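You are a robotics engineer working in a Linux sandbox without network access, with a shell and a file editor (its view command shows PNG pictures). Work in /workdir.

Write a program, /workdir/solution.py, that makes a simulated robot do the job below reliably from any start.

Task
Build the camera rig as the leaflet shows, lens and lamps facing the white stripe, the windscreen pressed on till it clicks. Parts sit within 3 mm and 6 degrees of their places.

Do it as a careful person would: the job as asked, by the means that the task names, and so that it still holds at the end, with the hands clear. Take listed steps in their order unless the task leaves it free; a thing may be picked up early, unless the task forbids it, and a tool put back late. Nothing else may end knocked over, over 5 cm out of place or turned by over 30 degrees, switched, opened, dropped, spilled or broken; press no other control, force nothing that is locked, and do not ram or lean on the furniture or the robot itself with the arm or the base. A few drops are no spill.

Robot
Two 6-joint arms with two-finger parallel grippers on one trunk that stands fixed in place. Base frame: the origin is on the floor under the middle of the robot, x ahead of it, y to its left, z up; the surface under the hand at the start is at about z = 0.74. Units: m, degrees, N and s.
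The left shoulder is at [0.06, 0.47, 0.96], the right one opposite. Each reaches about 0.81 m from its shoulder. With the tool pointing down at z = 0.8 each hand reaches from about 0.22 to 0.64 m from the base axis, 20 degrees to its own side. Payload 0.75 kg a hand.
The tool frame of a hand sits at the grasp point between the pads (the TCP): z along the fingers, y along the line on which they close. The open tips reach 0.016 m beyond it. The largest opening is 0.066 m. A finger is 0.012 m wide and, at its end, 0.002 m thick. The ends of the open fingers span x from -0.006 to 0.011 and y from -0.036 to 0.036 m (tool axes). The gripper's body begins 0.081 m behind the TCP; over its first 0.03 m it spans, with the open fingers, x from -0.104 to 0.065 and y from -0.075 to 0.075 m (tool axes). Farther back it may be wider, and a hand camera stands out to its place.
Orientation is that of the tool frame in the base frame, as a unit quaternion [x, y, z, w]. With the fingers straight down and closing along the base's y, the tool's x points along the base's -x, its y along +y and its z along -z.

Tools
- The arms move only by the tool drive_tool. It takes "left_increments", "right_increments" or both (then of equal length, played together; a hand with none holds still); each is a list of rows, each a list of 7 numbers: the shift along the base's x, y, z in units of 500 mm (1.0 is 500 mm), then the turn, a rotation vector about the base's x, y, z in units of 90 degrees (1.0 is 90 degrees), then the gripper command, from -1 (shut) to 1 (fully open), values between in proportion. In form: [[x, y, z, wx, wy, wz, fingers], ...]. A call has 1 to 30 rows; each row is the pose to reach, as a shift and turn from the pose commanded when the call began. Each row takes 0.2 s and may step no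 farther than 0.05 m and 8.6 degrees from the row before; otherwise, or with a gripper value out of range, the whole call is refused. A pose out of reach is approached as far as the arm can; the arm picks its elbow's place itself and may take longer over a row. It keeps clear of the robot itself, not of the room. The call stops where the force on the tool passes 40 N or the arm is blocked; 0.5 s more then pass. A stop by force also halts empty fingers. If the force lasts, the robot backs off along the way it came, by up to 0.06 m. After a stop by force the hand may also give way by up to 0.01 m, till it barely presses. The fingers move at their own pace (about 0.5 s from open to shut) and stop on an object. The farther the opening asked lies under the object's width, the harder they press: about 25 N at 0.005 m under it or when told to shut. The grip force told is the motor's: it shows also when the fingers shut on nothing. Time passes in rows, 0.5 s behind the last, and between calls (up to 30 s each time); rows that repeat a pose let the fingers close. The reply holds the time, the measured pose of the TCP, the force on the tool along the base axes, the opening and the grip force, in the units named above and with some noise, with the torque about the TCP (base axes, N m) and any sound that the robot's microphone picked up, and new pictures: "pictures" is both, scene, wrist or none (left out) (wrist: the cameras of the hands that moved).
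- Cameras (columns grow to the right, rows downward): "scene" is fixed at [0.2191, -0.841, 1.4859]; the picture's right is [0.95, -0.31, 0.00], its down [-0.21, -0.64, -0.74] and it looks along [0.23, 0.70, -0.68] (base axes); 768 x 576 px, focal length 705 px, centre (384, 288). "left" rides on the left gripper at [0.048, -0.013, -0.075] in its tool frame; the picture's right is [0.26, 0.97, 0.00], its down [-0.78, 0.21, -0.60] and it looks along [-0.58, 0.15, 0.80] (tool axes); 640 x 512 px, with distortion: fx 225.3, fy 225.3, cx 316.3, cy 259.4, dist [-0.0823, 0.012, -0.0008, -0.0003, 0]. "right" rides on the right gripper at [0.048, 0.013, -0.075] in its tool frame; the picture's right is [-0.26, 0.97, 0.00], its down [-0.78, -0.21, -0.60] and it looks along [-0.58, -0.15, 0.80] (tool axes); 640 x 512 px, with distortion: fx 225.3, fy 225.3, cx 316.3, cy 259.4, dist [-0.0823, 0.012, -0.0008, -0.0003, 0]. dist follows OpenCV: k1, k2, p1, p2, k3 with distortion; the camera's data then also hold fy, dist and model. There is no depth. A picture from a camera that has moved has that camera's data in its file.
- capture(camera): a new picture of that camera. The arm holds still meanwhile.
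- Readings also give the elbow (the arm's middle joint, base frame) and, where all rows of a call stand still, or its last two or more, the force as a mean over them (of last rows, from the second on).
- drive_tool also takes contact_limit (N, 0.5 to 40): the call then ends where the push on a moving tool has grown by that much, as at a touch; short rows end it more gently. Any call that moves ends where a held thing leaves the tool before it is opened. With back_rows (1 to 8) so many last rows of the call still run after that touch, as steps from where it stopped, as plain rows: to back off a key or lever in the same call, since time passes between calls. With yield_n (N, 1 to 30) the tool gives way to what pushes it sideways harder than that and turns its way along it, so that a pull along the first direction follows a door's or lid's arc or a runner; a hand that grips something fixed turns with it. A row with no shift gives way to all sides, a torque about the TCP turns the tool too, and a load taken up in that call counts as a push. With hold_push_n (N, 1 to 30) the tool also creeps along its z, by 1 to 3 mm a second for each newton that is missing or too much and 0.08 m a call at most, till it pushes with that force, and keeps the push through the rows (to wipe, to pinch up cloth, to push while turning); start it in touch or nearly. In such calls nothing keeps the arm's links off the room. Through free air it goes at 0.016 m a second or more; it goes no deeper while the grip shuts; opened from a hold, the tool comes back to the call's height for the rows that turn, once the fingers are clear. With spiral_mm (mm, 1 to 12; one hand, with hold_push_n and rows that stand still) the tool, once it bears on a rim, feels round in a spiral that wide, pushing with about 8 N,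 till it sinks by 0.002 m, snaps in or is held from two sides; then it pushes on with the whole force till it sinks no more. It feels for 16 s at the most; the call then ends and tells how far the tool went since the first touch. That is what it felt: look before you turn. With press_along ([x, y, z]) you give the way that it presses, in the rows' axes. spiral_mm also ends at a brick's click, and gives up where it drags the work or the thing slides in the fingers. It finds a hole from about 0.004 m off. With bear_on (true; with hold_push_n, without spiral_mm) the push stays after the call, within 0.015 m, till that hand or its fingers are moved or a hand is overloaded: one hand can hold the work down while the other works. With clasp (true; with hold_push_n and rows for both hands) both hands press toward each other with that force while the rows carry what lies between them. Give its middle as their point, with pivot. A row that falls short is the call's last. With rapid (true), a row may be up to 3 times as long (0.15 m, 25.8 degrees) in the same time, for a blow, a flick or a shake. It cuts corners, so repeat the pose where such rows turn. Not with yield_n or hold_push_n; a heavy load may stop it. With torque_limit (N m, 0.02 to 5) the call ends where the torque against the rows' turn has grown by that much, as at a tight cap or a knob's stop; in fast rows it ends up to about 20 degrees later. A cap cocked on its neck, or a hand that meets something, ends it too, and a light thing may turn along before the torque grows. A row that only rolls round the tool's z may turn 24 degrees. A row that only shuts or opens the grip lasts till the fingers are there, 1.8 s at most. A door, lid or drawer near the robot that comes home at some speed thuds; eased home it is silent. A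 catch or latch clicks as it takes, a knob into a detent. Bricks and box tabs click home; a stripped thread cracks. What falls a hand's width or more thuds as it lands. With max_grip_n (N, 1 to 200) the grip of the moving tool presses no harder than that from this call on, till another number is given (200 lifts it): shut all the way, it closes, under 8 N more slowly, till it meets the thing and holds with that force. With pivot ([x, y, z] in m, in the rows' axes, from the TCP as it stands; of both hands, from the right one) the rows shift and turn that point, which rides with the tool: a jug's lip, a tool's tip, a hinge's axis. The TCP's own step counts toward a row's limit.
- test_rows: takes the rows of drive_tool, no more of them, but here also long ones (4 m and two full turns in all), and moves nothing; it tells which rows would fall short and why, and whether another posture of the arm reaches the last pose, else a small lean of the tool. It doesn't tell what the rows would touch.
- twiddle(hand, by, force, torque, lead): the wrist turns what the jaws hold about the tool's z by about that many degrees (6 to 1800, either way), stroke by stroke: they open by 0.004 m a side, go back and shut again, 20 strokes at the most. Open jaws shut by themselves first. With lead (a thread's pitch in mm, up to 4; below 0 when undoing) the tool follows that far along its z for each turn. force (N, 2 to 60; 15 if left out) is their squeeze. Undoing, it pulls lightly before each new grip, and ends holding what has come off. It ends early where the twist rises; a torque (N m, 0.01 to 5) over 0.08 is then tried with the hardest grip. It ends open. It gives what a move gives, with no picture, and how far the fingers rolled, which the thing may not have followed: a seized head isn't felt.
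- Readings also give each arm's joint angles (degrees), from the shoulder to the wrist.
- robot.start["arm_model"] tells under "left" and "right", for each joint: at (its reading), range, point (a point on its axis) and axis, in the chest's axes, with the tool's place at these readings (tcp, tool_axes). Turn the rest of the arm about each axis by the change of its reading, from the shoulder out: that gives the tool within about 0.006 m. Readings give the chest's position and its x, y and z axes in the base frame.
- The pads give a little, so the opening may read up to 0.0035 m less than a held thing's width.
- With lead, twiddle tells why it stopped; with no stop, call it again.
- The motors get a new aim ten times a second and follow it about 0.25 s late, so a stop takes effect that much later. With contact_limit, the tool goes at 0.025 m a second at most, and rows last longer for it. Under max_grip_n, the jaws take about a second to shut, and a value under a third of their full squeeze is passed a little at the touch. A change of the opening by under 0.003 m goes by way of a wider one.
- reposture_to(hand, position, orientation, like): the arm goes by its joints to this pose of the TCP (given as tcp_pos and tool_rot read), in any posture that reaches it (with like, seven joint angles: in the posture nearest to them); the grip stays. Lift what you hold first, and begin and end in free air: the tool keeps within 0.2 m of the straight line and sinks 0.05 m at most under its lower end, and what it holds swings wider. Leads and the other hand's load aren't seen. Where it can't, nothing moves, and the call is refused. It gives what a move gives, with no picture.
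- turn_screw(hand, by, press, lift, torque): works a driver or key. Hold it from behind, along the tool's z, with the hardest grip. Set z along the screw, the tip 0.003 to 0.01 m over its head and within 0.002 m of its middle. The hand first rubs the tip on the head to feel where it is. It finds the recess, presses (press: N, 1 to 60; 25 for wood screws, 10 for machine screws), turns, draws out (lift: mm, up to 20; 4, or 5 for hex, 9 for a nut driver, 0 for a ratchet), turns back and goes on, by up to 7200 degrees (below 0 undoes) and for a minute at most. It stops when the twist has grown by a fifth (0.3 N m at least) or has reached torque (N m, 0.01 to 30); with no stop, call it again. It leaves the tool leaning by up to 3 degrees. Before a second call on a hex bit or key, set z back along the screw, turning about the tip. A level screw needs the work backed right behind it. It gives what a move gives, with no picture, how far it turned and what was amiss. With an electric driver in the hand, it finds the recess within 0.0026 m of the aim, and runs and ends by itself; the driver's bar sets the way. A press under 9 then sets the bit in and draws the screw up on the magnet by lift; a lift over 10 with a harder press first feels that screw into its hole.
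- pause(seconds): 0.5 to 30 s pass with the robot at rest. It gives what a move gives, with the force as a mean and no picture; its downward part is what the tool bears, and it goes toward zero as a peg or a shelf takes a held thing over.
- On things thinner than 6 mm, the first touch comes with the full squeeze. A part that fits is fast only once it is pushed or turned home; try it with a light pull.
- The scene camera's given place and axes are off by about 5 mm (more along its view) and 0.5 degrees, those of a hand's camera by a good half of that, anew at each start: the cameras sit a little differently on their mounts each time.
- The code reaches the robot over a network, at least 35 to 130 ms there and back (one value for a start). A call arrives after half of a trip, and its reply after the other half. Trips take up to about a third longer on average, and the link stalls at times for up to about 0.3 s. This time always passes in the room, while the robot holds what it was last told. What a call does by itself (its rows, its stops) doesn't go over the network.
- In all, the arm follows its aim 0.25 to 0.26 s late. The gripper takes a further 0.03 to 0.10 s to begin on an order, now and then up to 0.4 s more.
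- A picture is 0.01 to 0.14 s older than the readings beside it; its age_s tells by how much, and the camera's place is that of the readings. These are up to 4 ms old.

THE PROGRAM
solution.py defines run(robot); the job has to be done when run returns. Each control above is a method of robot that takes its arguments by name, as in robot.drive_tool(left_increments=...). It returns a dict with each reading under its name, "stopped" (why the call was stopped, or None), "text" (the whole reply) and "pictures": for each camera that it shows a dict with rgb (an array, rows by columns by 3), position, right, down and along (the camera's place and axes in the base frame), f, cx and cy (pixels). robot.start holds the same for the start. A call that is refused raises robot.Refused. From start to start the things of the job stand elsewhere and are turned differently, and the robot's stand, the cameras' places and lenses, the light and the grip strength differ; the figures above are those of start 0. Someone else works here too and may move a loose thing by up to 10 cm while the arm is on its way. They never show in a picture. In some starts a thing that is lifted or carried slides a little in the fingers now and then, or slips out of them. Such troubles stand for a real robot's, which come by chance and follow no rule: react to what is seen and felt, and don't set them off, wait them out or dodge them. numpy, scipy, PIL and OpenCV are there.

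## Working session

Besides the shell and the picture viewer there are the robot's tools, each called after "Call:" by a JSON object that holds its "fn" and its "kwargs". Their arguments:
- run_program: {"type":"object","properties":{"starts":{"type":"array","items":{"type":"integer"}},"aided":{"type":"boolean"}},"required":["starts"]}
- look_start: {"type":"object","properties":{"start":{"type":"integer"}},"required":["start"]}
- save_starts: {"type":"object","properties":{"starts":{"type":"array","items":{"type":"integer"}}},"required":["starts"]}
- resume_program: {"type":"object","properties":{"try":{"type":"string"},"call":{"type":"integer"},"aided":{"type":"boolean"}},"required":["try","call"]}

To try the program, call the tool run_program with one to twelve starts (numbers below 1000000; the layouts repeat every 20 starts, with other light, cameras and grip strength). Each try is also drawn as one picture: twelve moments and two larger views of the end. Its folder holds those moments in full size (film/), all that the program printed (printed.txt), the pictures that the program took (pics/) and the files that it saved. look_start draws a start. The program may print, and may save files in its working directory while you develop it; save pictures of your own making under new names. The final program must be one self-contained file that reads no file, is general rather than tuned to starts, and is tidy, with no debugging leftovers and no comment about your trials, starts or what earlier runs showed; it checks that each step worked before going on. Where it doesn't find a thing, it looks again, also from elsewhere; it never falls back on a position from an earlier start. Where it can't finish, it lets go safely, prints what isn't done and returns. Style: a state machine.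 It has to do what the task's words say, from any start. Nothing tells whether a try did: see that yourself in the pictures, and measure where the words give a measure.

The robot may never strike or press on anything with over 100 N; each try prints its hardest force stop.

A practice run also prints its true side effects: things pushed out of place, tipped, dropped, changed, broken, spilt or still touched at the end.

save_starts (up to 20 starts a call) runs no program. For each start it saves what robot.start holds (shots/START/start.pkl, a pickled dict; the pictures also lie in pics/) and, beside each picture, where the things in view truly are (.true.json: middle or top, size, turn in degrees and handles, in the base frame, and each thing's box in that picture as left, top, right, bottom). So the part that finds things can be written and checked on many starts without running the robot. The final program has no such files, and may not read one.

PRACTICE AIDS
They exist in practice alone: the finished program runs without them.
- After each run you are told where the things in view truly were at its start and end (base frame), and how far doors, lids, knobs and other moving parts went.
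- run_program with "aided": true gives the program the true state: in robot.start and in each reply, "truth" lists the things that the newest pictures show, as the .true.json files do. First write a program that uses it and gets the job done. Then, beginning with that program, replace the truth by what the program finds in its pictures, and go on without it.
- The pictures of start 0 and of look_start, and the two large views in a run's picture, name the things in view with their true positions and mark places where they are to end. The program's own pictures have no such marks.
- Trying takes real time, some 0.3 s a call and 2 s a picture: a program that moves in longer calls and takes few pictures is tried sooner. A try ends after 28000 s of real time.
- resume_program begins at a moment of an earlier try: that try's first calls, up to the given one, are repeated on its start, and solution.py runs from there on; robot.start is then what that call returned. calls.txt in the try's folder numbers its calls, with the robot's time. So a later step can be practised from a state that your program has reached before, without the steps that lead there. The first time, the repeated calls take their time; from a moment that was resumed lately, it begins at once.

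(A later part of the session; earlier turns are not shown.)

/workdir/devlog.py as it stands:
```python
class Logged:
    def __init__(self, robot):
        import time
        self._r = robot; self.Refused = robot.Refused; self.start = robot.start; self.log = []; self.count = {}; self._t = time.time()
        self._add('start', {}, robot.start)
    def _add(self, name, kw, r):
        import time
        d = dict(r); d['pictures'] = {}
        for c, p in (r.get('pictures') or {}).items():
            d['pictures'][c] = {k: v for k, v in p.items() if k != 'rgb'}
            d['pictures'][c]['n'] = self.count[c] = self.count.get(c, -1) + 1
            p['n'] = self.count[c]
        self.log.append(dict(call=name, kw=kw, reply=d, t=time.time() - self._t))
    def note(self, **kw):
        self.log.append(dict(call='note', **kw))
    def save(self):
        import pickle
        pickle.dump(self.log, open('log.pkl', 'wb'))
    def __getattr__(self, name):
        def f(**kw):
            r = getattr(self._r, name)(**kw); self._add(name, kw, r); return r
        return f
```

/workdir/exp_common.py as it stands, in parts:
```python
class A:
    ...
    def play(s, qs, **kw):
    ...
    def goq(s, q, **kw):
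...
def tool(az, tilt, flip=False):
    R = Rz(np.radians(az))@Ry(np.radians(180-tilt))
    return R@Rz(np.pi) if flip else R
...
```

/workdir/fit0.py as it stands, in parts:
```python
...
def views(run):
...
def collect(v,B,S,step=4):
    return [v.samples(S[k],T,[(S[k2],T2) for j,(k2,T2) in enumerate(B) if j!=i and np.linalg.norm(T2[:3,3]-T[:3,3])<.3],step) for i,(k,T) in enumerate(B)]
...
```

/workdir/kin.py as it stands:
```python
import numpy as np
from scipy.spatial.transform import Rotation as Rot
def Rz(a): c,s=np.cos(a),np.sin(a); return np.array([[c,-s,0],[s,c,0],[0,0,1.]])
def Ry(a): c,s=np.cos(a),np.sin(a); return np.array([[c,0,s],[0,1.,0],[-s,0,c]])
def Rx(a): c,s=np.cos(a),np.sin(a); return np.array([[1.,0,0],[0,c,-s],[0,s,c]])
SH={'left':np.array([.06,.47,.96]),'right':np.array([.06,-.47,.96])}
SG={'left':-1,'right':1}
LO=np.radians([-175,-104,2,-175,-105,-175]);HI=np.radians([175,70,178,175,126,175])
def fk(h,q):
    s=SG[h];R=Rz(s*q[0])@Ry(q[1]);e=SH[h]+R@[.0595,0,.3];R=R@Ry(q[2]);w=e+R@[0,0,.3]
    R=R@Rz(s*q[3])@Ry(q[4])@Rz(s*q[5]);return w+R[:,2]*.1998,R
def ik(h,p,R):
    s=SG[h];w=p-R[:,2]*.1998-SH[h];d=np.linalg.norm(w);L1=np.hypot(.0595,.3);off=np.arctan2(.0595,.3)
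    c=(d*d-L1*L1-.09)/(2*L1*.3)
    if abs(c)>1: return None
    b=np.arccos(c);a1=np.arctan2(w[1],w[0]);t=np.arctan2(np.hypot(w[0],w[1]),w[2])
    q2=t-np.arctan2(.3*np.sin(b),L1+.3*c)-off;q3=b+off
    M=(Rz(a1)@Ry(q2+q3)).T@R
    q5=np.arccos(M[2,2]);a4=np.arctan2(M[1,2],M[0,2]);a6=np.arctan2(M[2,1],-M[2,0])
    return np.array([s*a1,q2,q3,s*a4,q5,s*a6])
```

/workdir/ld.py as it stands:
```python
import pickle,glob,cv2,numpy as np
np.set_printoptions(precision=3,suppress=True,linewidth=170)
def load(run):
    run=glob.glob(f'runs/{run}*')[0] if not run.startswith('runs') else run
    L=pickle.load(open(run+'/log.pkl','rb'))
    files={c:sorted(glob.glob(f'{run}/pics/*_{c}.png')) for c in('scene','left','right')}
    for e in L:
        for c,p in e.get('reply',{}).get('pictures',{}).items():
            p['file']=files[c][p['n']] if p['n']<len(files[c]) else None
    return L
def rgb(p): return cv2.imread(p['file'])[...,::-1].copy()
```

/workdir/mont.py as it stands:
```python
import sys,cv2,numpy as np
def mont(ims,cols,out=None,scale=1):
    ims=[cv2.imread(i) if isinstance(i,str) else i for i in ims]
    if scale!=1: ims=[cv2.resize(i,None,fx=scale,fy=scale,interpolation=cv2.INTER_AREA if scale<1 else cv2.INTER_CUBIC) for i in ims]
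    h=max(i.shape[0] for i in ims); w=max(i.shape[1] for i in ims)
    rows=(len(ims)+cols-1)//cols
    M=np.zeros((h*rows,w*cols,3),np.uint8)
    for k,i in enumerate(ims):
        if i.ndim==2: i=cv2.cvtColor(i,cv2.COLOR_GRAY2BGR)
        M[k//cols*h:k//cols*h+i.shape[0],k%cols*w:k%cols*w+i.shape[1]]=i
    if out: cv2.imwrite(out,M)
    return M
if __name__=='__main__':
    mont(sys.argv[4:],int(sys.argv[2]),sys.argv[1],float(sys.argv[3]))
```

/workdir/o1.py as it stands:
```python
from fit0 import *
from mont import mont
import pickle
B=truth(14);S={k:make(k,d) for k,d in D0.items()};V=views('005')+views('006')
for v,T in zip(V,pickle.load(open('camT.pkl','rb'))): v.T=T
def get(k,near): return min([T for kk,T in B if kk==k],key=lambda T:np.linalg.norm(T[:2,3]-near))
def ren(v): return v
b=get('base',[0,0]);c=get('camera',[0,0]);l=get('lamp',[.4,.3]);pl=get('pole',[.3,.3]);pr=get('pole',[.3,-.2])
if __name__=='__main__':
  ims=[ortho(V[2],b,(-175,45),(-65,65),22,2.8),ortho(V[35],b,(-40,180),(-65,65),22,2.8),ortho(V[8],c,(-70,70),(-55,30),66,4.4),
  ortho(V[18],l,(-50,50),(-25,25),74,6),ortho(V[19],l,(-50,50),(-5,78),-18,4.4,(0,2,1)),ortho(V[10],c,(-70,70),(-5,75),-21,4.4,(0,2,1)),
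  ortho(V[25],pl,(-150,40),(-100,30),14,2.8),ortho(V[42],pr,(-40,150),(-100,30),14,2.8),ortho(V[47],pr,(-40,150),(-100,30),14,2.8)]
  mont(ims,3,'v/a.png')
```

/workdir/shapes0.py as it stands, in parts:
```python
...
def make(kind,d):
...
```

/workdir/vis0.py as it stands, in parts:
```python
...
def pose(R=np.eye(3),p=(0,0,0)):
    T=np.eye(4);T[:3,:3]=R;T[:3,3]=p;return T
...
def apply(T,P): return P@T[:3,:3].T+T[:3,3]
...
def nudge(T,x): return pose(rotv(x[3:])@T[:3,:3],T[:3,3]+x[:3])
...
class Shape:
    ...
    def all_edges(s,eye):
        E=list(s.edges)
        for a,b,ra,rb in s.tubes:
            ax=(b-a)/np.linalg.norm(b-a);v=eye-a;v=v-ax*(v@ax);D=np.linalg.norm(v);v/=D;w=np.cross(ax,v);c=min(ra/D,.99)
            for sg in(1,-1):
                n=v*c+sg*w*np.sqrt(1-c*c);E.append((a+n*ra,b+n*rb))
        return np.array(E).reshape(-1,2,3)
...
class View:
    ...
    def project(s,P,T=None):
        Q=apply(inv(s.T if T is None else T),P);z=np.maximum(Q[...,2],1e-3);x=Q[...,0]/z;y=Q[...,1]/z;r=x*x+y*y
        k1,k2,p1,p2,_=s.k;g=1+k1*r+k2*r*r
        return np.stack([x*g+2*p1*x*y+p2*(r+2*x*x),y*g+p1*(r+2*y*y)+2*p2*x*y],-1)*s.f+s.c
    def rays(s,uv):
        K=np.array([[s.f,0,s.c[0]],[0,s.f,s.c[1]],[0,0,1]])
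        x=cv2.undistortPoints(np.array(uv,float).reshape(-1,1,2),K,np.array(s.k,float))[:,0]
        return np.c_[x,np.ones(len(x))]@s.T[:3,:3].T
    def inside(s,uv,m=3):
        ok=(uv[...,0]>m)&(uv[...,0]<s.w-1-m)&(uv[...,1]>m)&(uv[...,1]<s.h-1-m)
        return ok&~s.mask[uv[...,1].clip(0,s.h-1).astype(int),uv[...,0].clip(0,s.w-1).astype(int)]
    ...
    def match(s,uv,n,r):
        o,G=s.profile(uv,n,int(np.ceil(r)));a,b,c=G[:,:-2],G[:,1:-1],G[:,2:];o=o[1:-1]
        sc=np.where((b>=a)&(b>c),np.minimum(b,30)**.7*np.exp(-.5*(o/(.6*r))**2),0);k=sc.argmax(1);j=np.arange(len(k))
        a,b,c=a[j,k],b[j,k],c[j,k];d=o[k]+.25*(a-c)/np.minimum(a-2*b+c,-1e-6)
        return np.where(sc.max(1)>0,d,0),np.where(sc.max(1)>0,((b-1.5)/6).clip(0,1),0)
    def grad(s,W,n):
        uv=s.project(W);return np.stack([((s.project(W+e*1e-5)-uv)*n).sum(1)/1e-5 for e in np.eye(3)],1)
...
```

View /workdir/v/a.png

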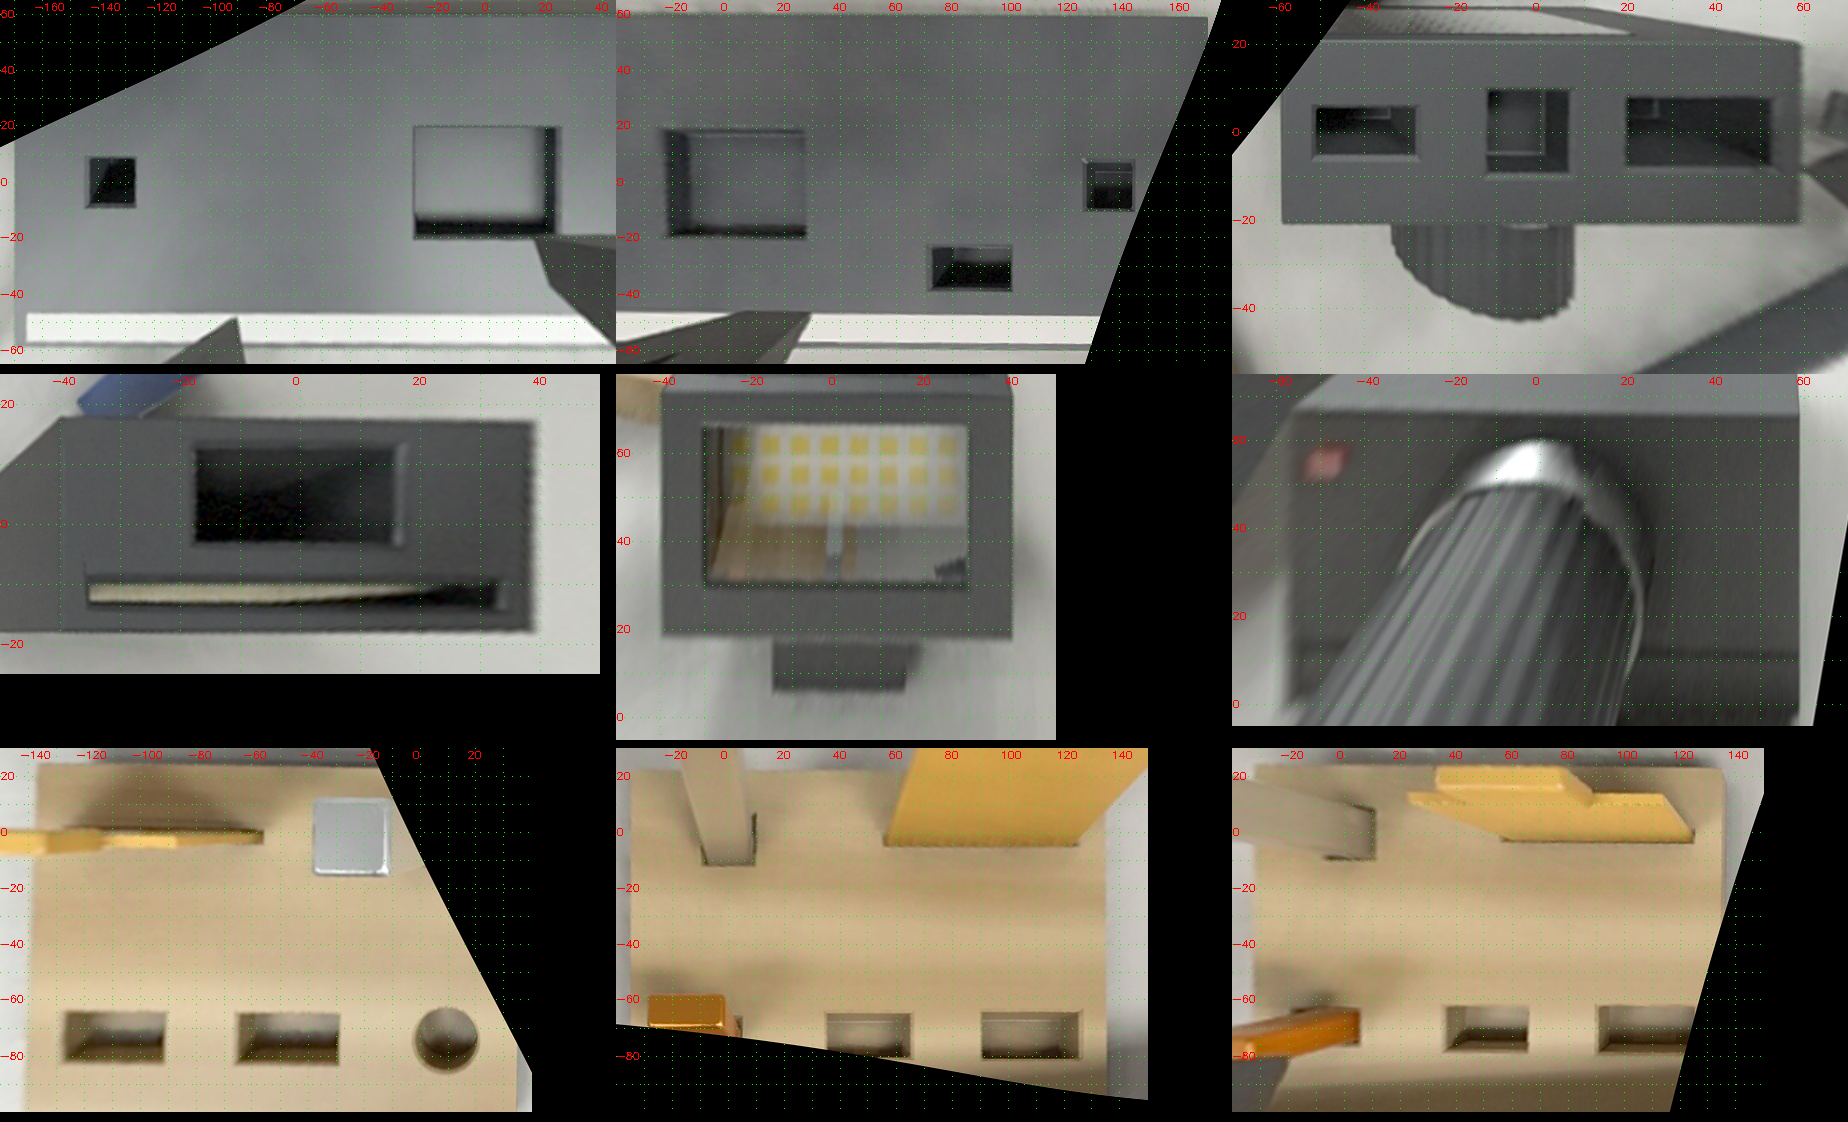

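```bash
cd /workdir; cat > fit1.py <<'E'
from o1 import *
import copy,scipy.sparse as sp
D=copy.deepcopy(D0)
D['base'].update(rw=51,rd=39,pw=17,mx=86,my=-31,mw=29,md=15,sy=-52,sd=10,sw=330,c=1.3,rz=12)
D['camera'].update(lr=23,lz=35,bx=36,bw=34,bd=16,dx=-40,dw=23,dd=11,c=1.3)
D['lamp'].update(by=5,bw=34,bd=16,sy=-11.5,sw=69,sd=4,c=1.3,c2=1.3,wz=48,wh=36,nw=30,nd=30)
D['rackl'].update(px=50,py=36,ax=60,ay=-36,bx=0,by=-36,bw=36,bd=18,cx=-58,cy=-36,cw=36,cd=18,h=20)
D['rackr'].update(px=-50,py=36,bx=0,by=-36,bw=31,bd=17,cx=58,cy=-36,cw=36,cd=18,h=20)
B.append(['rackl',pl@pose(p=[-.05,-.036,-.006])]);B.append(['rackr',pr@pose(p=[.05,-.036,-.006])])
V=[v for i,v in enumerate(V) if not 28<=i<34]
v=V[-7];hit=lambda v,u,z:(lambda r:v.T[:3,3]+r*(z-v.T[2,3])/r[2])(v.rays([u])[0])
w=[x for x in V if '065_right' in x.file][0];B.append(['wind',pose(p=[*hit(w,(60+(1592-1482)/.95,(455-314)/.95),.76)[:2],.74])]);print(B[-1][1][:3,3])
keys=[(k,n) for k in D for n in D[k] if n not in('fx','fy') and not(k=='rackr' and n in('ax','ay'))]
D1=copy.deepcopy(D);nv,nb=len(V),len(B);N=6*nv+6*nb+len(keys)+2;B0=[T.copy() for k,T in B]
for r in (6,5,4,3,3,2,2,2,1.5,1.5,1.5):
    S={k:make(k,d) for k,d in D.items()};Sd={(k,n):make(k,{**D[k],n:D[k][n]+.1}) for k,n in keys}
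    H=np.zeros((N,N));b=np.zeros(N);tot=[]
    for vi,v in enumerate(V):
        for bi,a in enumerate(collect(v,B,S,3)):
            k,T=B[bi]
            if len(a['W'])<5: continue
            d,w=v.match(a['uv'],a['n'],r);g=v.grad(a['W'],a['n']);w=w/(1+(d/(r/2.5))**2)**2*(np.linalg.norm(a['W']-v.T[:3,3],axis=1)<.25)
            eye=apply(inv(T),v.T[:3,3]);cols=list(range(6*vi,6*vi+6))+list(range(6*nv+6*bi,6*nv+6*bi+6));J=[-g,-np.cross(a['W']-v.T[:3,3],g),g,np.cross(a['W']-T[:3,3],g)]
            for j,key in enumerate(keys):
                if key[0]==k:
                    E=Sd[key].all_edges(eye)[a['i']];P=E[:,0]+(E[:,1]-E[:,0])*a['t'][:,None]
                    J.append(((((P-a['P'])@T[:3,:3].T)*g).sum(1)/.1)[:,None]);cols.append(6*nv+6*nb+j)
            x=(a['uv']-v.c);J.append((x*a['n']).sum(1)[:,None]/v.f);J.append(((x*a['n']).sum(1)*(x*x).sum(1)/v.f**2)[:,None]);cols+=[N-2,N-1]
            J=np.hstack(J);H[np.ix_(cols,cols)]+=J.T*w@J;b[cols]+=J.T*w@d;tot.append(np.c_[d,w])
    pr_=np.r_[np.tile([1e4]*3+[1e2]*3,nv),np.zeros(6*nb),np.full(len(keys),.5),1,1e4];x0=np.zeros(N)
    for bi,(k,T) in enumerate(B):
        sg=np.array([3e-4,3e-4,2e-5,1e-4,1e-4,.01]) if k[:4] not in('rack','wind') else np.array([.01,.01,2e-5,1e-4,1e-4,.1])
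        if k in('filter','pole','drive'): sg[3:5]=.02
        pr_[6*nv+6*bi:6*nv+6*bi+6]=1/sg**2;x0[6*nv+6*bi:6*nv+6*bi+6]=gap(B0[bi],T)
    x=np.linalg.solve(H+np.diag(pr_),b+pr_*x0)
    for vi,v in enumerate(V): v.T=nudge(v.T,x[6*vi:6*vi+6]);v.f+=x[-2];v.k=v.k+np.array([x[-1],0,0,0,0])
    for bi in range(nb): B[bi][1]=nudge(B[bi][1],x[6*nv+6*bi:6*nv+6*bi+6])
    for j,(k,n) in enumerate(keys): D[k][n]+=x[6*nv+6*nb+j]
    tot=np.vstack(tot);print(r,np.sqrt((tot[:,0]**2*tot[:,1]).sum()/tot[:,1].sum()).round(2),tot[:,1].mean().round(2),v.f,v.k[0],flush=True)
for k in D: print(k,' '.join(f'{n}={x:.1f}' for n,x in D[k].items()))
for k,T in B:
    if k[:4]=='rack':
        for k2,T2 in B:
            if k2 in('pole','filter','drive') and np.linalg.norm(T2[:3,3]-T[:3,3])<.1: print(k,k2,((inv(T)@T2)[:3,3]*1e3).round(1),np.degrees(Rot.from_matrix((inv(T)@T2)[:3,:3]).as_rotvec()).round(1))
pickle.dump((D,B,[(v.hand,v.file,v.T,v.T0,v.reply,v.f,v.k) for v in V]),open('fit1.pkl','wb'))
E
time python3 fit1.py
```

```text
[ 0.377 -0.233  0.74 ]
6 1.05 0.38 225.74489754716697 -0.08308495735797294
5 0.73 0.43 225.7938572754869 -0.08279942082962334
4 0.57 0.44 225.76202125341388 -0.08269786892198126
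3 0.46 0.41 225.69848214038683 -0.08258049547380075
3 0.44 0.42 225.6522735707398 -0.08252131968337396
2 0.34 0.37 225.61214329491682 -0.08239365143389467
2 0.34 0.37 225.584938687327 -0.08236301780944115
2 0.33 0.38 225.56548064858202 -0.08234214688110576
1.5 0.28 0.33 225.5657817461147 -0.08225565716197333
1.5 0.27 0.34 225.56595647579874 -0.08221453506011861
1.5 0.27 0.34 225.57822852142402 -0.08219124415514463
base rw=51.7 rd=39.3 rz=15.9 ry=-1.0 px=134.7 py=-0.9 pw=16.4 pz=6.3 mx=85.4 my=-31.3 mw=28.6 md=15.3 mz=9.8 sw=330.5 sd=10.4 sy=-52.6 c=0.0
riser h=25.2 tw=29.4 td=17.5
camera d=41.4 lr=23.4 lz=35.0 ly=-50.9 c=0.9 bx=36.1 bw=33.6 bd=15.6 hw=18.7 hz=52.3 dx=-40.2 dw=22.8 dd=10.5 bz=37.0 dz=45.0
battery w=32.2 d=14.1 h=47.7 lw=24.3 ld=8.2
drive w=21.0 d=9.2 h=43.9
holder h=13.5 tw=17.1 r=10.4 rc=10.7 c=1.1
mic r=9.9 rc=9.8 h=46.0
remote w=26.9 d=14.0 h=53.6 r=6.7 bz=41.0
pole w=15.3 h=84.5
lamp h=18.1 nw=31.4 nd=31.3 ny=0.0 by=5.0 bw=33.8 bd=15.9 sy=-11.3 sw=69.1 sd=3.5 c=1.0 c2=0.9 ww=59.9 wh=36.0 wz=49.0
filter h=54.2 t=2.9 tw=29.2
wind h=33.0 r=11.0
rackl w=170.4 d=130.3 h=17.6 px=50.3 py=40.3 fx=-30.0 fy=40.0 ax=60.5 ay=-29.9 ar=10.9 bx=5.3 by=-30.5 bw=35.0 bd=17.7 cx=-54.9 cy=-30.2 cw=35.1 cd=17.1
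rackr w=170.2 d=121.8 h=17.7 px=-50.3 py=36.0 fx=30.0 fy=40.0 ax=-60.0 ay=-30.0 bx=0.3 by=-35.3 bw=30.1 bd=17.6 cx=58.1 cy=-34.0 cw=34.7 cd=17.0
rackl pole [50.4 40.3  6. ] [0.2 0.  0.4]
rackl filter [-39.6  39.3   6. ] [ 1.1 -0.1  0.2]
rackr drive [-58.4 -33.7   6. ] [0.9 0.3 0.3]
rackr pole [-50.   36.2   6. ] [-0.  -0.1  1.2]
rackr filter [40.  36.8  6. ] [-0.9  0.1  0. ]
real	1m28.219s
user	1m21.962s
sys	0m0.538s
```

```bash
cd /workdir
cat > o2.py <<'E'
from fit0 import *
from mont import mont
import pickle
D,B,VV=pickle.load(open('fit1.pkl','rb'));V=[v for i,v in enumerate(views('005')+views('006')) if not 28<=i<34]
for v,x in zip(V,VV): v.T=x[2];v.f=x[5];v.k=x[6]
S={k:make(k,d) for k,d in D.items()}
def crop(v,bi,p,size,dots=False):
    W=apply(B[bi][1],np.array(p)*MM);u=v.project(W);r=int(size*MM*v.f/apply(inv(v.T),W)[2]/2);z=310/(2*r)
    A=np.array([[z,0,155-u[0]*z],[0,z,155-u[1]*z]]);im=cv2.warpAffine((255*(v.rgb[...,::-1]/(np.percentile(v.rgb[max(int(u[1])-r,0):int(u[1])+r,max(int(u[0])-r,0):int(u[0])+r],97))).clip(0,1)**.7).astype(np.uint8),A,(310,310),flags=cv2.INTER_CUBIC)
    for a in collect(v,B,S,5):
        for x in a['uv']@A[:,:2].T+A[:,2]: cv2.circle(im,(int(round(x[0])),int(round(x[1]))),1,(0,255,0),-1)
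    return im
def best(k,p,size,n,near=(0,0)):
    bi=min([i for i in range(len(B)) if B[i][0]==k],key=lambda i:np.linalg.norm(B[i][1][:2,3]-near));W=apply(B[bi][1],np.array(p)*MM)
    c=[v for v in V if v.inside(v.project(W),30) and apply(inv(v.T),W)[2]>.03];c.sort(key=lambda v:np.linalg.norm(v.T[:3,3]-W))
    return [crop(v,bi,p,size) for v in c[:n]]
if __name__=='__main__':
    mont(best('base',(0,0,22),75,3)+best('base',(-135,0,22),40,2)+best('base',(85,-31,22),50,1)+best('holder',(0,0,22),60,3)+best('riser',(0,0,22),80,2)+best('wind',(0,0,22),70,1)+best('remote',(0,0,35),65,2)+best('mic',(0,0,35),70,1)+best('camera',(0,0,66),45,1)+best('camera',(0,-35,35),90,2),6,'v/a.png')
E
python3 o2.py
```

```text
(no output)
```

View /workdir/v/a.png

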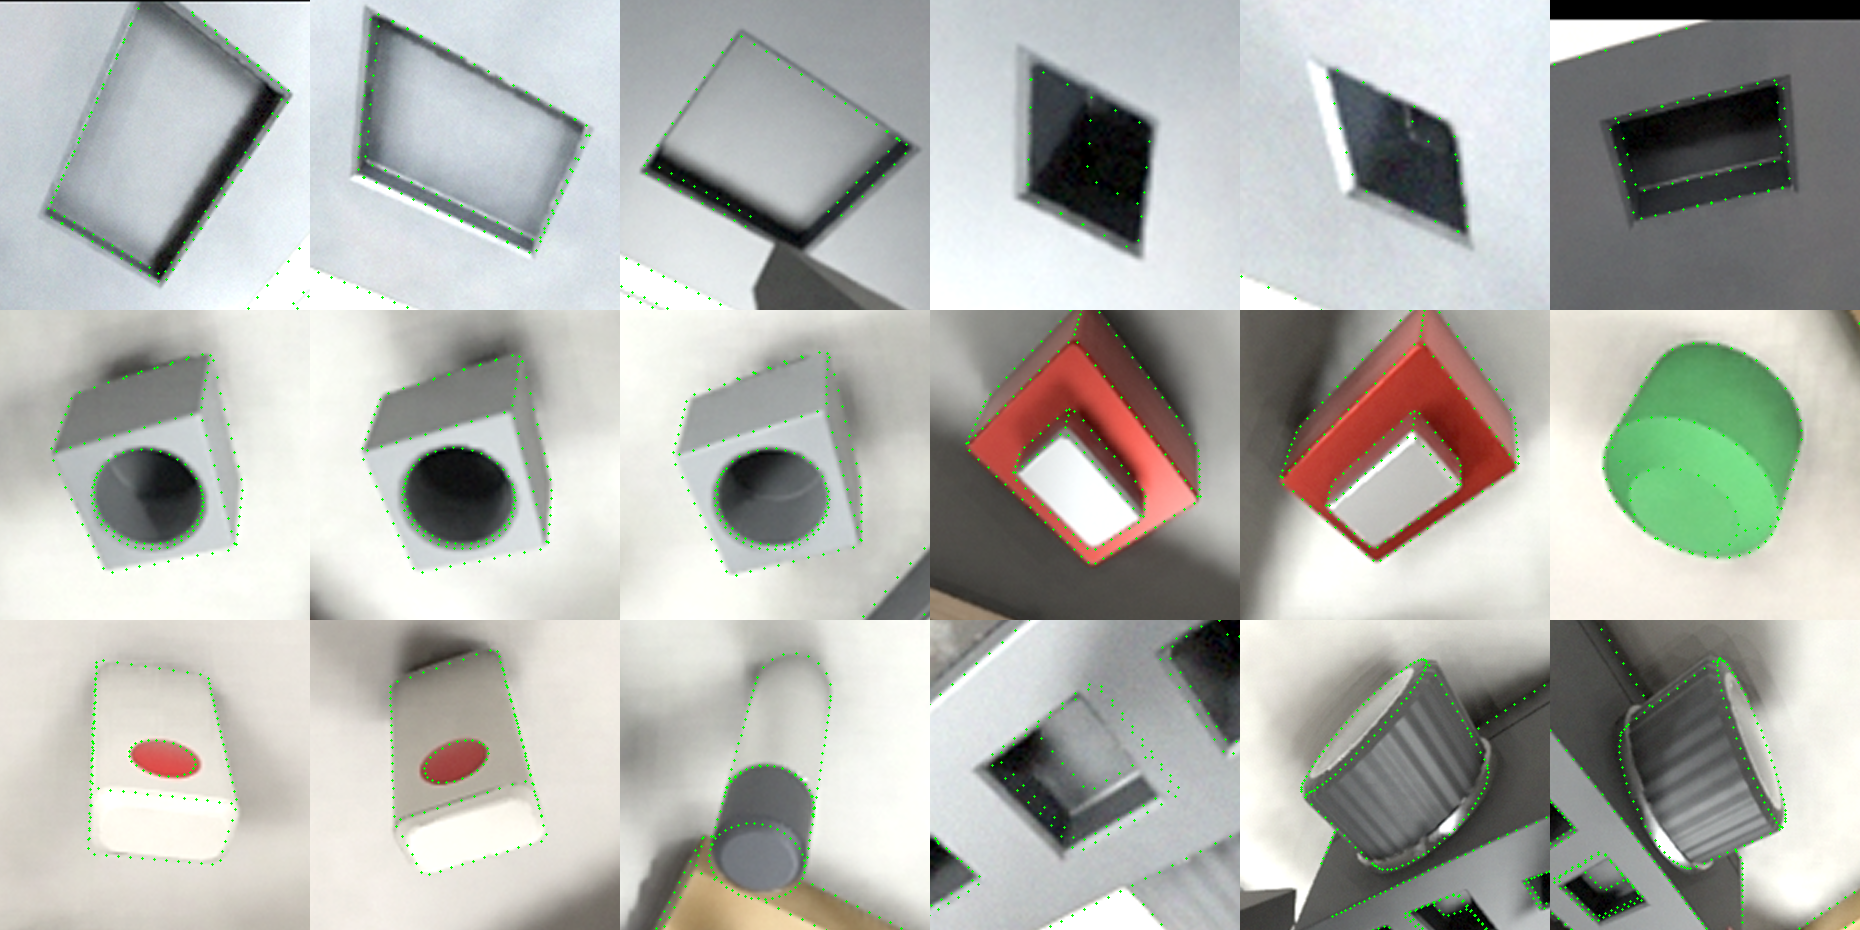

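```bash
cd /workdir; cat > fit2.py <<'E'
from fit0 import *
import pickle
D,B,VV=pickle.load(open('fit1.pkl','rb'))
def frames(h,q):
    s=SG[h];R1=Rz(s*q[0]);R2=R1@Ry(q[1]);e=SH[h]+R2@[.0595,0,.3];R3=R2@Ry(q[2]);w=e+R3@[0,0,.3];R4=R3@Rz(s*q[3]);R5=R4@Ry(q[4]);R6=R5@Rz(s*q[5])
    return np.array([SH[h],SH[h],e,w,w,w]),np.array([[0,0,s],R1[:,1],R2[:,1],s*R3[:,2],R4[:,1],s*R5[:,2]]),w+R6[:,2]*.1998,R6
def grav(h,q):
    O,A,p,R=frames(h,q);e,w=O[2],O[3];ms=[(.8,(SH[h]+e)/2,2),(.7,(e+w)/2,3),(1.0,w+R@[-.01,0,.09],6)]
    return np.array([sum(np.cross(c-O[j],[0,0,-9.81*m])@A[j] for m,c,n in ms if j<n) for j in range(6)])
for h in('left','right'):
  X=[x for x in VV if x[0]==h]
  for model in (['mount'],['off'],['mount','off'],['mount','off','base'],['mount','off','grav'],['mount','off','sign'],['mount','off','grav','sign'],['mount','off','grav','dir'],['mount','off','gain'],['mount','off','grav','gain','base']):
    Js=[];Y=[]
    for _,f,T,T0,r,_,_ in X:
        q=np.radians(np.delete(r[h+'_joint angles'],2));O,A,p,R=frames(h,q);c=T0[:3,3]
        Jq=np.r_[np.cross(A,c-O).T,A.T];g=grav(h,q);J=[]
        if 'mount' in model: J.append(np.block([[R,np.zeros((3,3))],[np.zeros((3,3)),R]]))
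        if 'off' in model: J.append(Jq)
        if 'base' in model: J.append(np.r_[np.c_[np.eye(3),np.cross(np.eye(3),c-SH[h]).T],np.c_[np.zeros((3,3)),np.eye(3)]])
        if 'grav' in model: J.append((Jq*g)[:,1:5])
        if 'sign' in model: J.append((Jq*np.tanh(g/.05))[:,3:6])
        if 'gain' in model: J.append(Jq*(q-[.7,.5,1.5,0,1,0]))
        if 'dir' in model: J.append(Jq*np.tanh((np.array([*r[h+'_ft_force'],*r[h+'_wrist_torque']])@np.r_[np.cross(A,p-O).T,A.T])/.05))
        Js.append(np.hstack(J));Y.append(gap(T,T0))
    Js=np.array(Js);Y=np.array(Y);sc=np.array([1e3]*3+[57.3*3]*3);w=np.ones(len(Y))
    for it in range(8):
        A_=(Js*sc[:,None]*w[:,None,None]).reshape(-1,Js.shape[2]);x=np.linalg.solve(A_.T@A_+np.eye(A_.shape[1])*300,A_.T@(Y*sc*w[:,None]).ravel());res=(Y-Js@x);w=1/(1+((res*sc)**2).mean(1)/3)
    print(h,model,(np.median(np.abs(res),0)*1.48*([1e3]*3+[57.3]*3)).round(2))
    if model in(['mount','off','grav'],['mount','off','grav','sign']): print('    ',(x[:3]*1e3).round(1),np.degrees(x[3:]).round(2))
E
python3 fit2.py
```

```text
left ['mount'] [3.33 2.86 0.93 1.08 2.24 0.53]
left ['off'] [2.75 2.22 0.76 0.54 0.89 0.24]
left ['mount', 'off'] [0.59 1.23 0.78 0.22 0.35 0.15]
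left ['mount', 'off', 'base'] [0.81 0.62 0.66 0.18 0.27 0.12]
left ['mount', 'off', 'grav'] [0.62 1.26 0.67 0.21 0.3  0.1 ]
     [-3.   0.8  0.8] [-0.58 -0.83 -1.61  0.99 -0.1   0.57 -2.04 -0.88  1.01  0.03 -0.1   0.49  0.57]
left ['mount', 'off', 'sign'] [0.59 1.26 0.78 0.24 0.31 0.15]
left ['mount', 'off', 'grav', 'sign'] [0.62 1.21 0.68 0.22 0.29 0.11]
     [-3.2  0.8  0.6] [-0.57 -0.86 -1.61  0.99 -0.03  0.55 -2.04 -0.93  1.02  0.03 -0.09  0.37  0.45  0.05  0.06 -0.71]
left ['mount', 'off', 'grav', 'dir'] [0.69 1.26 0.58 0.19 0.28 0.09]
left ['mount', 'off', 'gain'] [0.69 1.1  0.6  0.2  0.28 0.11]
left ['mount', 'off', 'grav', 'gain', 'base'] [0.88 0.45 0.56 0.16 0.29 0.12]
right ['mount'] [3.21 2.49 1.6  4.39 1.96 0.79]
right ['off'] [2.6  3.74 1.28 0.49 0.69 0.2 ]
right ['mount', 'off'] [1.82 2.45 0.69 0.33 0.54 0.26]
right ['mount', 'off', 'base'] [0.95 0.84 0.68 0.31 0.36 0.17]
right ['mount', 'off', 'grav'] [1.45 2.05 1.11 0.3  0.35 0.17]
     [ 1.7 -2.7 -0.2] [-0.46  0.33  0.29  0.72  1.65 -1.23 -3.35  1.92 -0.24 -0.1   0.05 -1.15 -0.84]
right ['mount', 'off', 'sign'] [1.53 2.45 0.76 0.25 0.53 0.31]
right ['mount', 'off', 'grav', 'sign'] [1.46 1.98 1.1  0.26 0.32 0.19]
     [ 1.9 -2.7 -0. ] [-0.46  0.35  0.29  0.72  1.6  -1.25 -3.35  1.93 -0.24 -0.09  0.06 -0.48 -1.31 -0.19  0.12  0.84]
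right ['mount', 'off', 'grav', 'dir'] [1.45 1.91 1.17 0.23 0.37 0.19]
right ['mount', 'off', 'gain'] [1.33 1.55 0.85 0.18 0.24 0.21]
right ['mount', 'off', 'grav', 'gain', 'base'] [1.2  0.83 0.72 0.16 0.33 0.14]
```

```bash
cd /workdir
cat > exp3.py <<'E'
def run(robot):
    robot = Logged(robot)
    try: go(robot)
    finally: robot.save()
def go(robot):
    arms = {h: A(robot, h) for h in ('left', 'right')}
    rng = np.random.default_rng(0)
    for a in arms.values(): a.R = tool(0, 0)
    park = {h: ik(h, np.array([.25, -SG[h]*.55, 1.05]), tool(0, 0)) for h in arms}
    for h in arms: arms[h].goq(park[h])
    a = arms['right']; h = 'right'
    p0, R = np.array([.48, -.02, .9]), tool(90, 35)
    a.goq(ik(h, p0+[0, 0, .1], R))
    a.goq(ik(h, p0, R))
    db = np.radians([.25, .9, .4, .2, .2, .2])
    for mode in range(4):
        for k in range(7):
            p = p0+rng.uniform(-.002, .002, 3)*[1, 1, .3]
            q = ik(h, p, R); up = ik(h, p+[0, 0, .01], R); d = np.sign(q-up); d[np.abs(q-up) < 1e-3] = 1
            if mode == 0: qs = [up-d*db*2.5, up-d*db*2.5, up, (up+q)/2, q]
            if mode == 1: qs = [q-d*db*3, q]
            if mode == 2: qs = [q+db*2.6*(-.72)**i for i in range(6)]+[q]
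            if mode == 3: qs = [up-d*db*2.5, up-d*db*2.5, up]+[up+(q-up)*t for t in (.3, .55, .75, .9, 1)]
            a.play(qs); robot.note(mode=mode, p=p)
    for k in range(1, 9):
        a.play([ik(h, p-[0, 0, .002*k], R)]); robot.note(mode=4, p=p-[0, 0, .002*k])
    for k in range(3):
        a.play([a.q]); robot.note(mode=5, p=a.p)
E
cat kin.py devlog.py exp_common.py exp3.py > solution.py
```

```text
(no output)
```

Call:
{"fn": "run_program", "kwargs": {"starts": [14,27], "aided": true}}

```text
start 14: the program crashed; ended at 34 s after 21 calls; force stops 0; side effects: none; picture: runs/007_start14/film.png
truly, at the start (base frame, m): rig base middle [0.456, 0.036, 0.751], turned -91.0 degrees; camera riser middle [0.252, 0.173, 0.758], turned -112.0 degrees; video camera middle [0.27, 0.013, 0.773], turned 62.0 degrees; blue battery middle [0.46, 0.35, 0.764], turned -136.0 degrees; memory drive middle [0.242, -0.123, 0.768], turned -94.0 degrees; microphone holder middle [0.351, 0.15, 0.757], turned -45.0 degrees; pencil microphone middle [0.374, 0.254, 0.772], turned -4.0 degrees; shutter remote middle [0.309, -0.384, 0.768], turned 72.0 degrees; lamp pole middle [0.355, 0.344, 0.788], turned -91.0 degrees; panel lamp middle [0.454, 0.294, 0.777], turned 7.0 degrees; amber filter middle [0.355, 0.434, 0.781], turned -91.0 degrees; blue battery middle [0.432, 0.392, 0.764], turned 10.0 degrees; lamp pole middle [0.311, -0.137, 0.788], turned -94.0 degrees; panel lamp middle [0.423, -0.434, 0.777], turned -176.0 degrees; amber filter middle [0.305, -0.226, 0.781], turned -94.0 degrees; blue battery middle [0.529, -0.228, 0.764], turned 114.0 degrees
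truly, at the end (base frame, m): rig base middle [0.456, 0.036, 0.751], turned -91.0 degrees; camera riser middle [0.252, 0.173, 0.758], turned -112.0 degrees; video camera middle [0.27, 0.013, 0.773], turned 62.0 degrees; blue battery middle [0.46, 0.35, 0.764], turned -136.0 degrees; memory drive middle [0.242, -0.123, 0.768], turned -94.0 degrees; microphone holder middle [0.351, 0.15, 0.757], turned -45.0 degrees; pencil microphone middle [0.374, 0.254, 0.772], turned -4.0 degrees; lamp pole middle [0.355, 0.344, 0.788], turned -91.0 degrees; panel lamp middle [0.454, 0.294, 0.777], turned 7.0 degrees; amber filter middle [0.355, 0.434, 0.781], turned -91.0 degrees; blue battery middle [0.432, 0.392, 0.764], turned 10.0 degrees; lamp pole middle [0.311, -0.137, 0.788], turned -94.0 degrees; panel lamp middle [0.423, -0.434, 0.777], turned -176.0 degrees; amber filter middle [0.305, -0.226, 0.781], turned -94.0 degrees; blue battery middle [0.529, -0.228, 0.764], turned 114.0 degrees; green windscreen middle [0.377, -0.231, 0.76], turned -19.0 degrees
Traceback (most recent call last):
  File "solution.py", line 75, in run
    try: go(robot)
         ~~^^^^^^^
  File "solution.py", line 96, in go
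    a.play(qs); robot.note(mode=mode, p=p)
    ~~~~~~^^^^
  File "solution.py", line 54, in play
    s.last = s.r.drive_tool(**{s.h+'_increments': [[float(x) for x in r] for r in rows]}, **kw)
             ~~~~~~~~~~~~~~^^^^^^^^^^^^^^^^^^^^^^^^^^^^^^^^^^^^^^^^^^^^^^^^^^^^^^^^^^^^^^^^^^^^
  File "solution.py", line 41, in f
    r = getattr(self._r, name)(**kw); self._add(name, kw, r); return r
Refused: row 2 steps farther than a row can; nothing moved

start 27: the program crashed; ended at 34 s after 21 calls; force stops 0; side effects: none; picture: runs/007_start27/film.png
truly, at the start (base frame, m): rig base middle [0.47, 0.05, 0.751], turned -90.0 degrees; camera riser middle [0.255, 0.04, 0.758], turned 101.0 degrees; video camera middle [0.341, 0.157, 0.773], turned -73.0 degrees; blue battery middle [0.572, 0.321, 0.764], turned 64.0 degrees; memory drive middle [0.264, -0.063, 0.768], turned -92.0 degrees; microphone holder middle [0.332, -0.272, 0.757], turned 123.0 degrees; pencil microphone middle [0.548, 0.265, 0.772], turned 24.0 degrees; shutter remote middle [0.538, -0.366, 0.768], turned 41.0 degrees; lamp pole middle [0.357, 0.314, 0.788], turned -82.0 degrees; panel lamp middle [0.622, 0.208, 0.777], turned 75.0 degrees; amber filter middle [0.343, 0.403, 0.781], turned -82.0 degrees; blue battery middle [0.523, 0.343, 0.764], turned -127.0 degrees; lamp pole middle [0.334, -0.074, 0.788], turned -92.0 degrees; panel lamp middle [0.599, 0.043, 0.777], turned -161.0 degrees; amber filter middle [0.332, -0.164, 0.781], turned -92.0 degrees; blue battery middle [0.373, -0.326, 0.764], turned -99.0 degrees
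truly, at the end (base frame, m): rig base middle [0.47, 0.05, 0.751], turned -90.0 degrees; camera riser middle [0.255, 0.04, 0.758], turned 101.0 degrees; video camera middle [0.341, 0.157, 0.773], turned -73.0 degrees; blue battery middle [0.572, 0.321, 0.764], turned 64.0 degrees; microphone holder middle [0.332, -0.272, 0.757], turned 123.0 degrees; pencil microphone middle [0.548, 0.265, 0.772], turned 24.0 degrees; shutter remote middle [0.538, -0.366, 0.768], turned 41.0 degrees; lamp pole middle [0.357, 0.314, 0.788], turned -82.0 degrees; panel lamp middle [0.622, 0.208, 0.777], turned 75.0 degrees; amber filter middle [0.343, 0.403, 0.781], turned -82.0 degrees; blue battery middle [0.523, 0.343, 0.764], turned -127.0 degrees; lamp pole middle [0.334, -0.074, 0.788], turned -92.0 degrees; panel lamp middle [0.599, 0.043, 0.777], turned -161.0 degrees; amber filter middle [0.332, -0.164, 0.781], turned -92.0 degrees; blue battery middle [0.373, -0.326, 0.764], turned -99.0 degrees; green windscreen middle [0.645, -0.22, 0.76], turned 167.0 degrees
Traceback (most recent call last):
  File "solution.py", line 75, in run
    try: go(robot)
         ~~^^^^^^^
  File "solution.py", line 96, in go
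    a.play(qs); robot.note(mode=mode, p=p)
    ~~~~~~^^^^
  File "solution.py", line 54, in play
    s.last = s.r.drive_tool(**{s.h+'_increments': [[float(x) for x in r] for r in rows]}, **kw)
             ~~~~~~~~~~~~~~^^^^^^^^^^^^^^^^^^^^^^^^^^^^^^^^^^^^^^^^^^^^^^^^^^^^^^^^^^^^^^^^^^^^
  File "solution.py", line 41, in f
    r = getattr(self._r, name)(**kw); self._add(name, kw, r); return r
Refused: row 2 steps farther than a row can; nothing moved
```

```bash
cd /workdir; python3 - <<'E'
from ld import *
import glob
for run in sorted(glob.glob('runs/*'))[-2:]:
    L=load(run);M={}
    for i,e in enumerate(L):
        if 'mode' in e:
            r=L[i-2]['reply'];M.setdefault(e['mode'],[]).append(np.r_[(r['right_tcp_pos']-e['p'])*1e3,np.delete(r['right_joint angles'],2)-np.degrees(L[i-1]['qcmd'])])
    print(run,L[-3]['t'],L[-3]['reply']['clock'])
    for m,x in M.items():
        x=np.array(x);print(m,x.mean(0).round(2),x.std(0).round(2))
    print(np.array(M[4])[:,:3].T)
E
```

```text
runs/007_start14 29.08453059196472 34.0
0 [ 0.77 -2.97  2.09 -0.26  0.11 -0.89 -0.67  1.52  0.46] [0.89 0.98 0.95 0.09 0.21 0.37 0.1  0.22 0.17]
1 [ 1.31 -3.67 -0.21 -0.36  0.25 -0.65 -0.5   1.24  0.33] [1.41 1.18 2.84 0.08 0.33 0.64 0.16 0.32 0.21]Traceback (most recent call last):
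  File "<stdin>", line 11, in <module>
KeyError: 4
```

```bash
cd /workdir; python3 - <<'E'
import re
s=open('exp3.py').read()
s=s.replace("if mode == 1: qs = [q-d*db*3, q]","if mode == 1: qs = [up-d*db*2.5, up-d*db*2.5, up, (up+q)/2, q, q, q]")
s=s.replace("qs = [q+db*2.6*(-.72)**i for i in range(6)]+[q]","qs = [q+db*[1,1,-1,1,1,1]*x for x in (1.8,1.8,-1.4,-1.4,1.1,1.1,-.8,-.8,.5,.5)]+[q]")
s=s.replace("for mode in range(4)","for mode in (1, 2, 3)")
s=s.replace("    for k in range(3):\n","""    for rep in range(4):
        pt = np.array(a.last['right_tcp_pos'])+rng.uniform(-.004, .004, 3)
        qt = ik(h, pt, R)
        for k in range(6):
            qm = ik(h, np.array(a.last['right_tcp_pos']), Rot.from_quat(a.last['right_tool_rot']).as_matrix())
            a.play([a.q+(qt-qm)*.9]); robot.note(mode=6, p=pt)
    for k in range(3):\n""")
open('exp3.py','w').write(s)
E
cat kin.py devlog.py exp_common.py exp3.py > solution.py
```

```text
(no output)
```

Call:
{"fn": "run_program", "kwargs": {"starts": [14], "aided": true}}

```text
start 14: the program ran to its end; ended at 94 s after 62 calls; force stops 0; side effects: none; picture: runs/008_start14/film.png
truly, at the start (base frame, m): rig base middle [0.456, 0.036, 0.751], turned -91.0 degrees; camera riser middle [0.252, 0.173, 0.758], turned -112.0 degrees; video camera middle [0.27, 0.013, 0.773], turned 62.0 degrees; blue battery middle [0.46, 0.35, 0.764], turned -136.0 degrees; memory drive middle [0.242, -0.123, 0.768], turned -94.0 degrees; microphone holder middle [0.351, 0.15, 0.757], turned -45.0 degrees; pencil microphone middle [0.374, 0.254, 0.772], turned -4.0 degrees; shutter remote middle [0.309, -0.384, 0.768], turned 72.0 degrees; lamp pole middle [0.355, 0.344, 0.788], turned -91.0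 degrees; panel lamp middle [0.454, 0.294, 0.777], turned 7.0 degrees; amber filter middle [0.355, 0.434, 0.781], turned -91.0 degrees; blue battery middle [0.432, 0.392, 0.764], turned 10.0 degrees; lamp pole middle [0.311, -0.137, 0.788], turned -94.0 degrees; panel lamp middle [0.423, -0.434, 0.777], turned -176.0 degrees; amber filter middle [0.305, -0.226, 0.781], turned -94.0 degrees; blue battery middle [0.529, -0.228, 0.764], turned 114.0 degrees
truly, at the end (base frame, m): rig base middle [0.456, 0.036, 0.751], turned -91.0 degrees; camera riser middle [0.252, 0.173, 0.758], turned -112.0 degrees; video camera middle [0.27, 0.013, 0.773], turned 62.0 degrees; blue battery middle [0.46, 0.35, 0.764], turned -136.0 degrees; memory drive middle [0.242, -0.123, 0.768], turned -94.0 degrees; microphone holder middle [0.351, 0.15, 0.757], turned -45.0 degrees; pencil microphone middle [0.374, 0.254, 0.772], turned -4.0 degrees; shutter remote middle [0.309, -0.384, 0.768], turned 72.0 degrees; lamp pole middle [0.355, 0.344, 0.788], turned -91.0 degrees; panel lamp middle [0.454, 0.294, 0.777], turned 7.0 degrees; amber filter middle [0.355, 0.434, 0.781], turned -91.0 degrees; blue battery middle [0.432, 0.392, 0.764], turned 10.0 degrees; lamp pole middle [0.311, -0.137, 0.788], turned -94.0 degrees; panel lamp middle [0.423, -0.434, 0.777], turned -176.0 degrees; amber filter middle [0.305, -0.226, 0.781], turned -94.0 degrees; blue battery middle [0.529, -0.228, 0.764], turned 114.0 degrees
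```

```bash
cd /workdir; python3 - <<'E'
from ld import *
import glob
np.set_printoptions(precision=1)
for run in sorted(glob.glob('runs/*'))[-1:]:
    L=load(run);M={}
    for i,e in enumerate(L):
        if 'mode' in e:
            r=L[i-2]['reply'];M.setdefault(e['mode'],[]).append(np.r_[(r['right_tcp_pos']-e['p'])*1e3,np.delete(r['right_joint angles'],2)-np.degrees(L[i-1]['qcmd'])])
    for m,x in M.items():
        x=np.array(x);print(m);print(x.T[:6 if m<4 else 3])
E
```

```text
1
[[ 0.1  0.7  0.4  1.7  0.7  0.7  2.3]
 [-4.2 -2.3 -2.3 -3.6 -2.4 -1.7 -2.6]
 [ 2.8  3.   2.4  1.1  3.   2.4  1.1]
 [-0.3 -0.1 -0.2 -0.4 -0.2 -0.1 -0.3]
 [-0.4  0.  -0.1  0.2  0.1  0.2  0.4]
 [-0.1 -0.8 -0.7 -0.8 -1.1 -1.  -1.3]]
2
[[ -2.8  -1.9  -1.3  -1.6  -0.9  -2.6  -4.1]
 [ -2.9  -4.3  -3.6  -2.2  -4.3  -3.5  -1.8]
 [ -7.6  -8.6  -7.2  -6.8 -10.  -10.5 -10.9]
 [ -0.1  -0.2  -0.2  -0.1  -0.3  -0.1   0. ]
 [  0.6   0.7   0.8   0.8   1.2   1.    1.1]
 [ -0.1   0.   -0.6  -0.7  -0.6  -0.1  -0.4]]
3
[[ 1.   0.3  2.3  1.2  0.6  0.7  0.2]
 [-2.9 -2.6 -3.3 -2.7 -2.7 -2.3 -1.8]
 [ 0.6  1.1  2.7  0.7  2.3  1.8  1.6]
 [-0.2 -0.2 -0.4 -0.2 -0.2 -0.2 -0.1]
 [ 0.3  0.1  0.3  0.3  0.1  0.4  0.2]
 [-0.9 -0.7 -1.2 -1.1 -0.8 -1.2 -0.9]]
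4
[[-0.   0.1  0.1 -0.   0.3 -0.2 -0.3  0.3]
 [-2.2 -1.9 -2.3 -2.  -1.8 -2.3 -2.3 -1.9]
 [ 2.3  1.8  2.   2.6  1.9  1.4  1.8  3.1]]
6
[[ -1.8  -2.6  -2.1  -1.3   0.5   1.    3.3   0.1   0.7  -0.3  -2.1  -1.6   3.2   1.3   0.7   0.1  -2.1  -1.9   2.7   1.3   0.3  -1.   -1.2   0.2]
 [  0.6  -0.2  -1.3  -1.4  -0.3   0.   -1.7   0.8   1.6   1.2   0.8   0.6  -1.   -1.4  -1.3   0.3  -0.4   0.4  -0.2   0.2   0.5   0.9   1.3   1.1]
 [ -8.3 -10.   -7.5  -2.7   1.2   2.5   4.5   4.6   4.9   2.9   2.4   2.2  -3.4  -7.   -6.9  -2.8  -2.4  -0.8   2.    1.5   2.    2.4   2.8   1.8]]
5
[[-3.  -3.  -3.1]
 [-0.2 -0.3 -0.4]
 [-9.1 -9.1 -9.2]]
```

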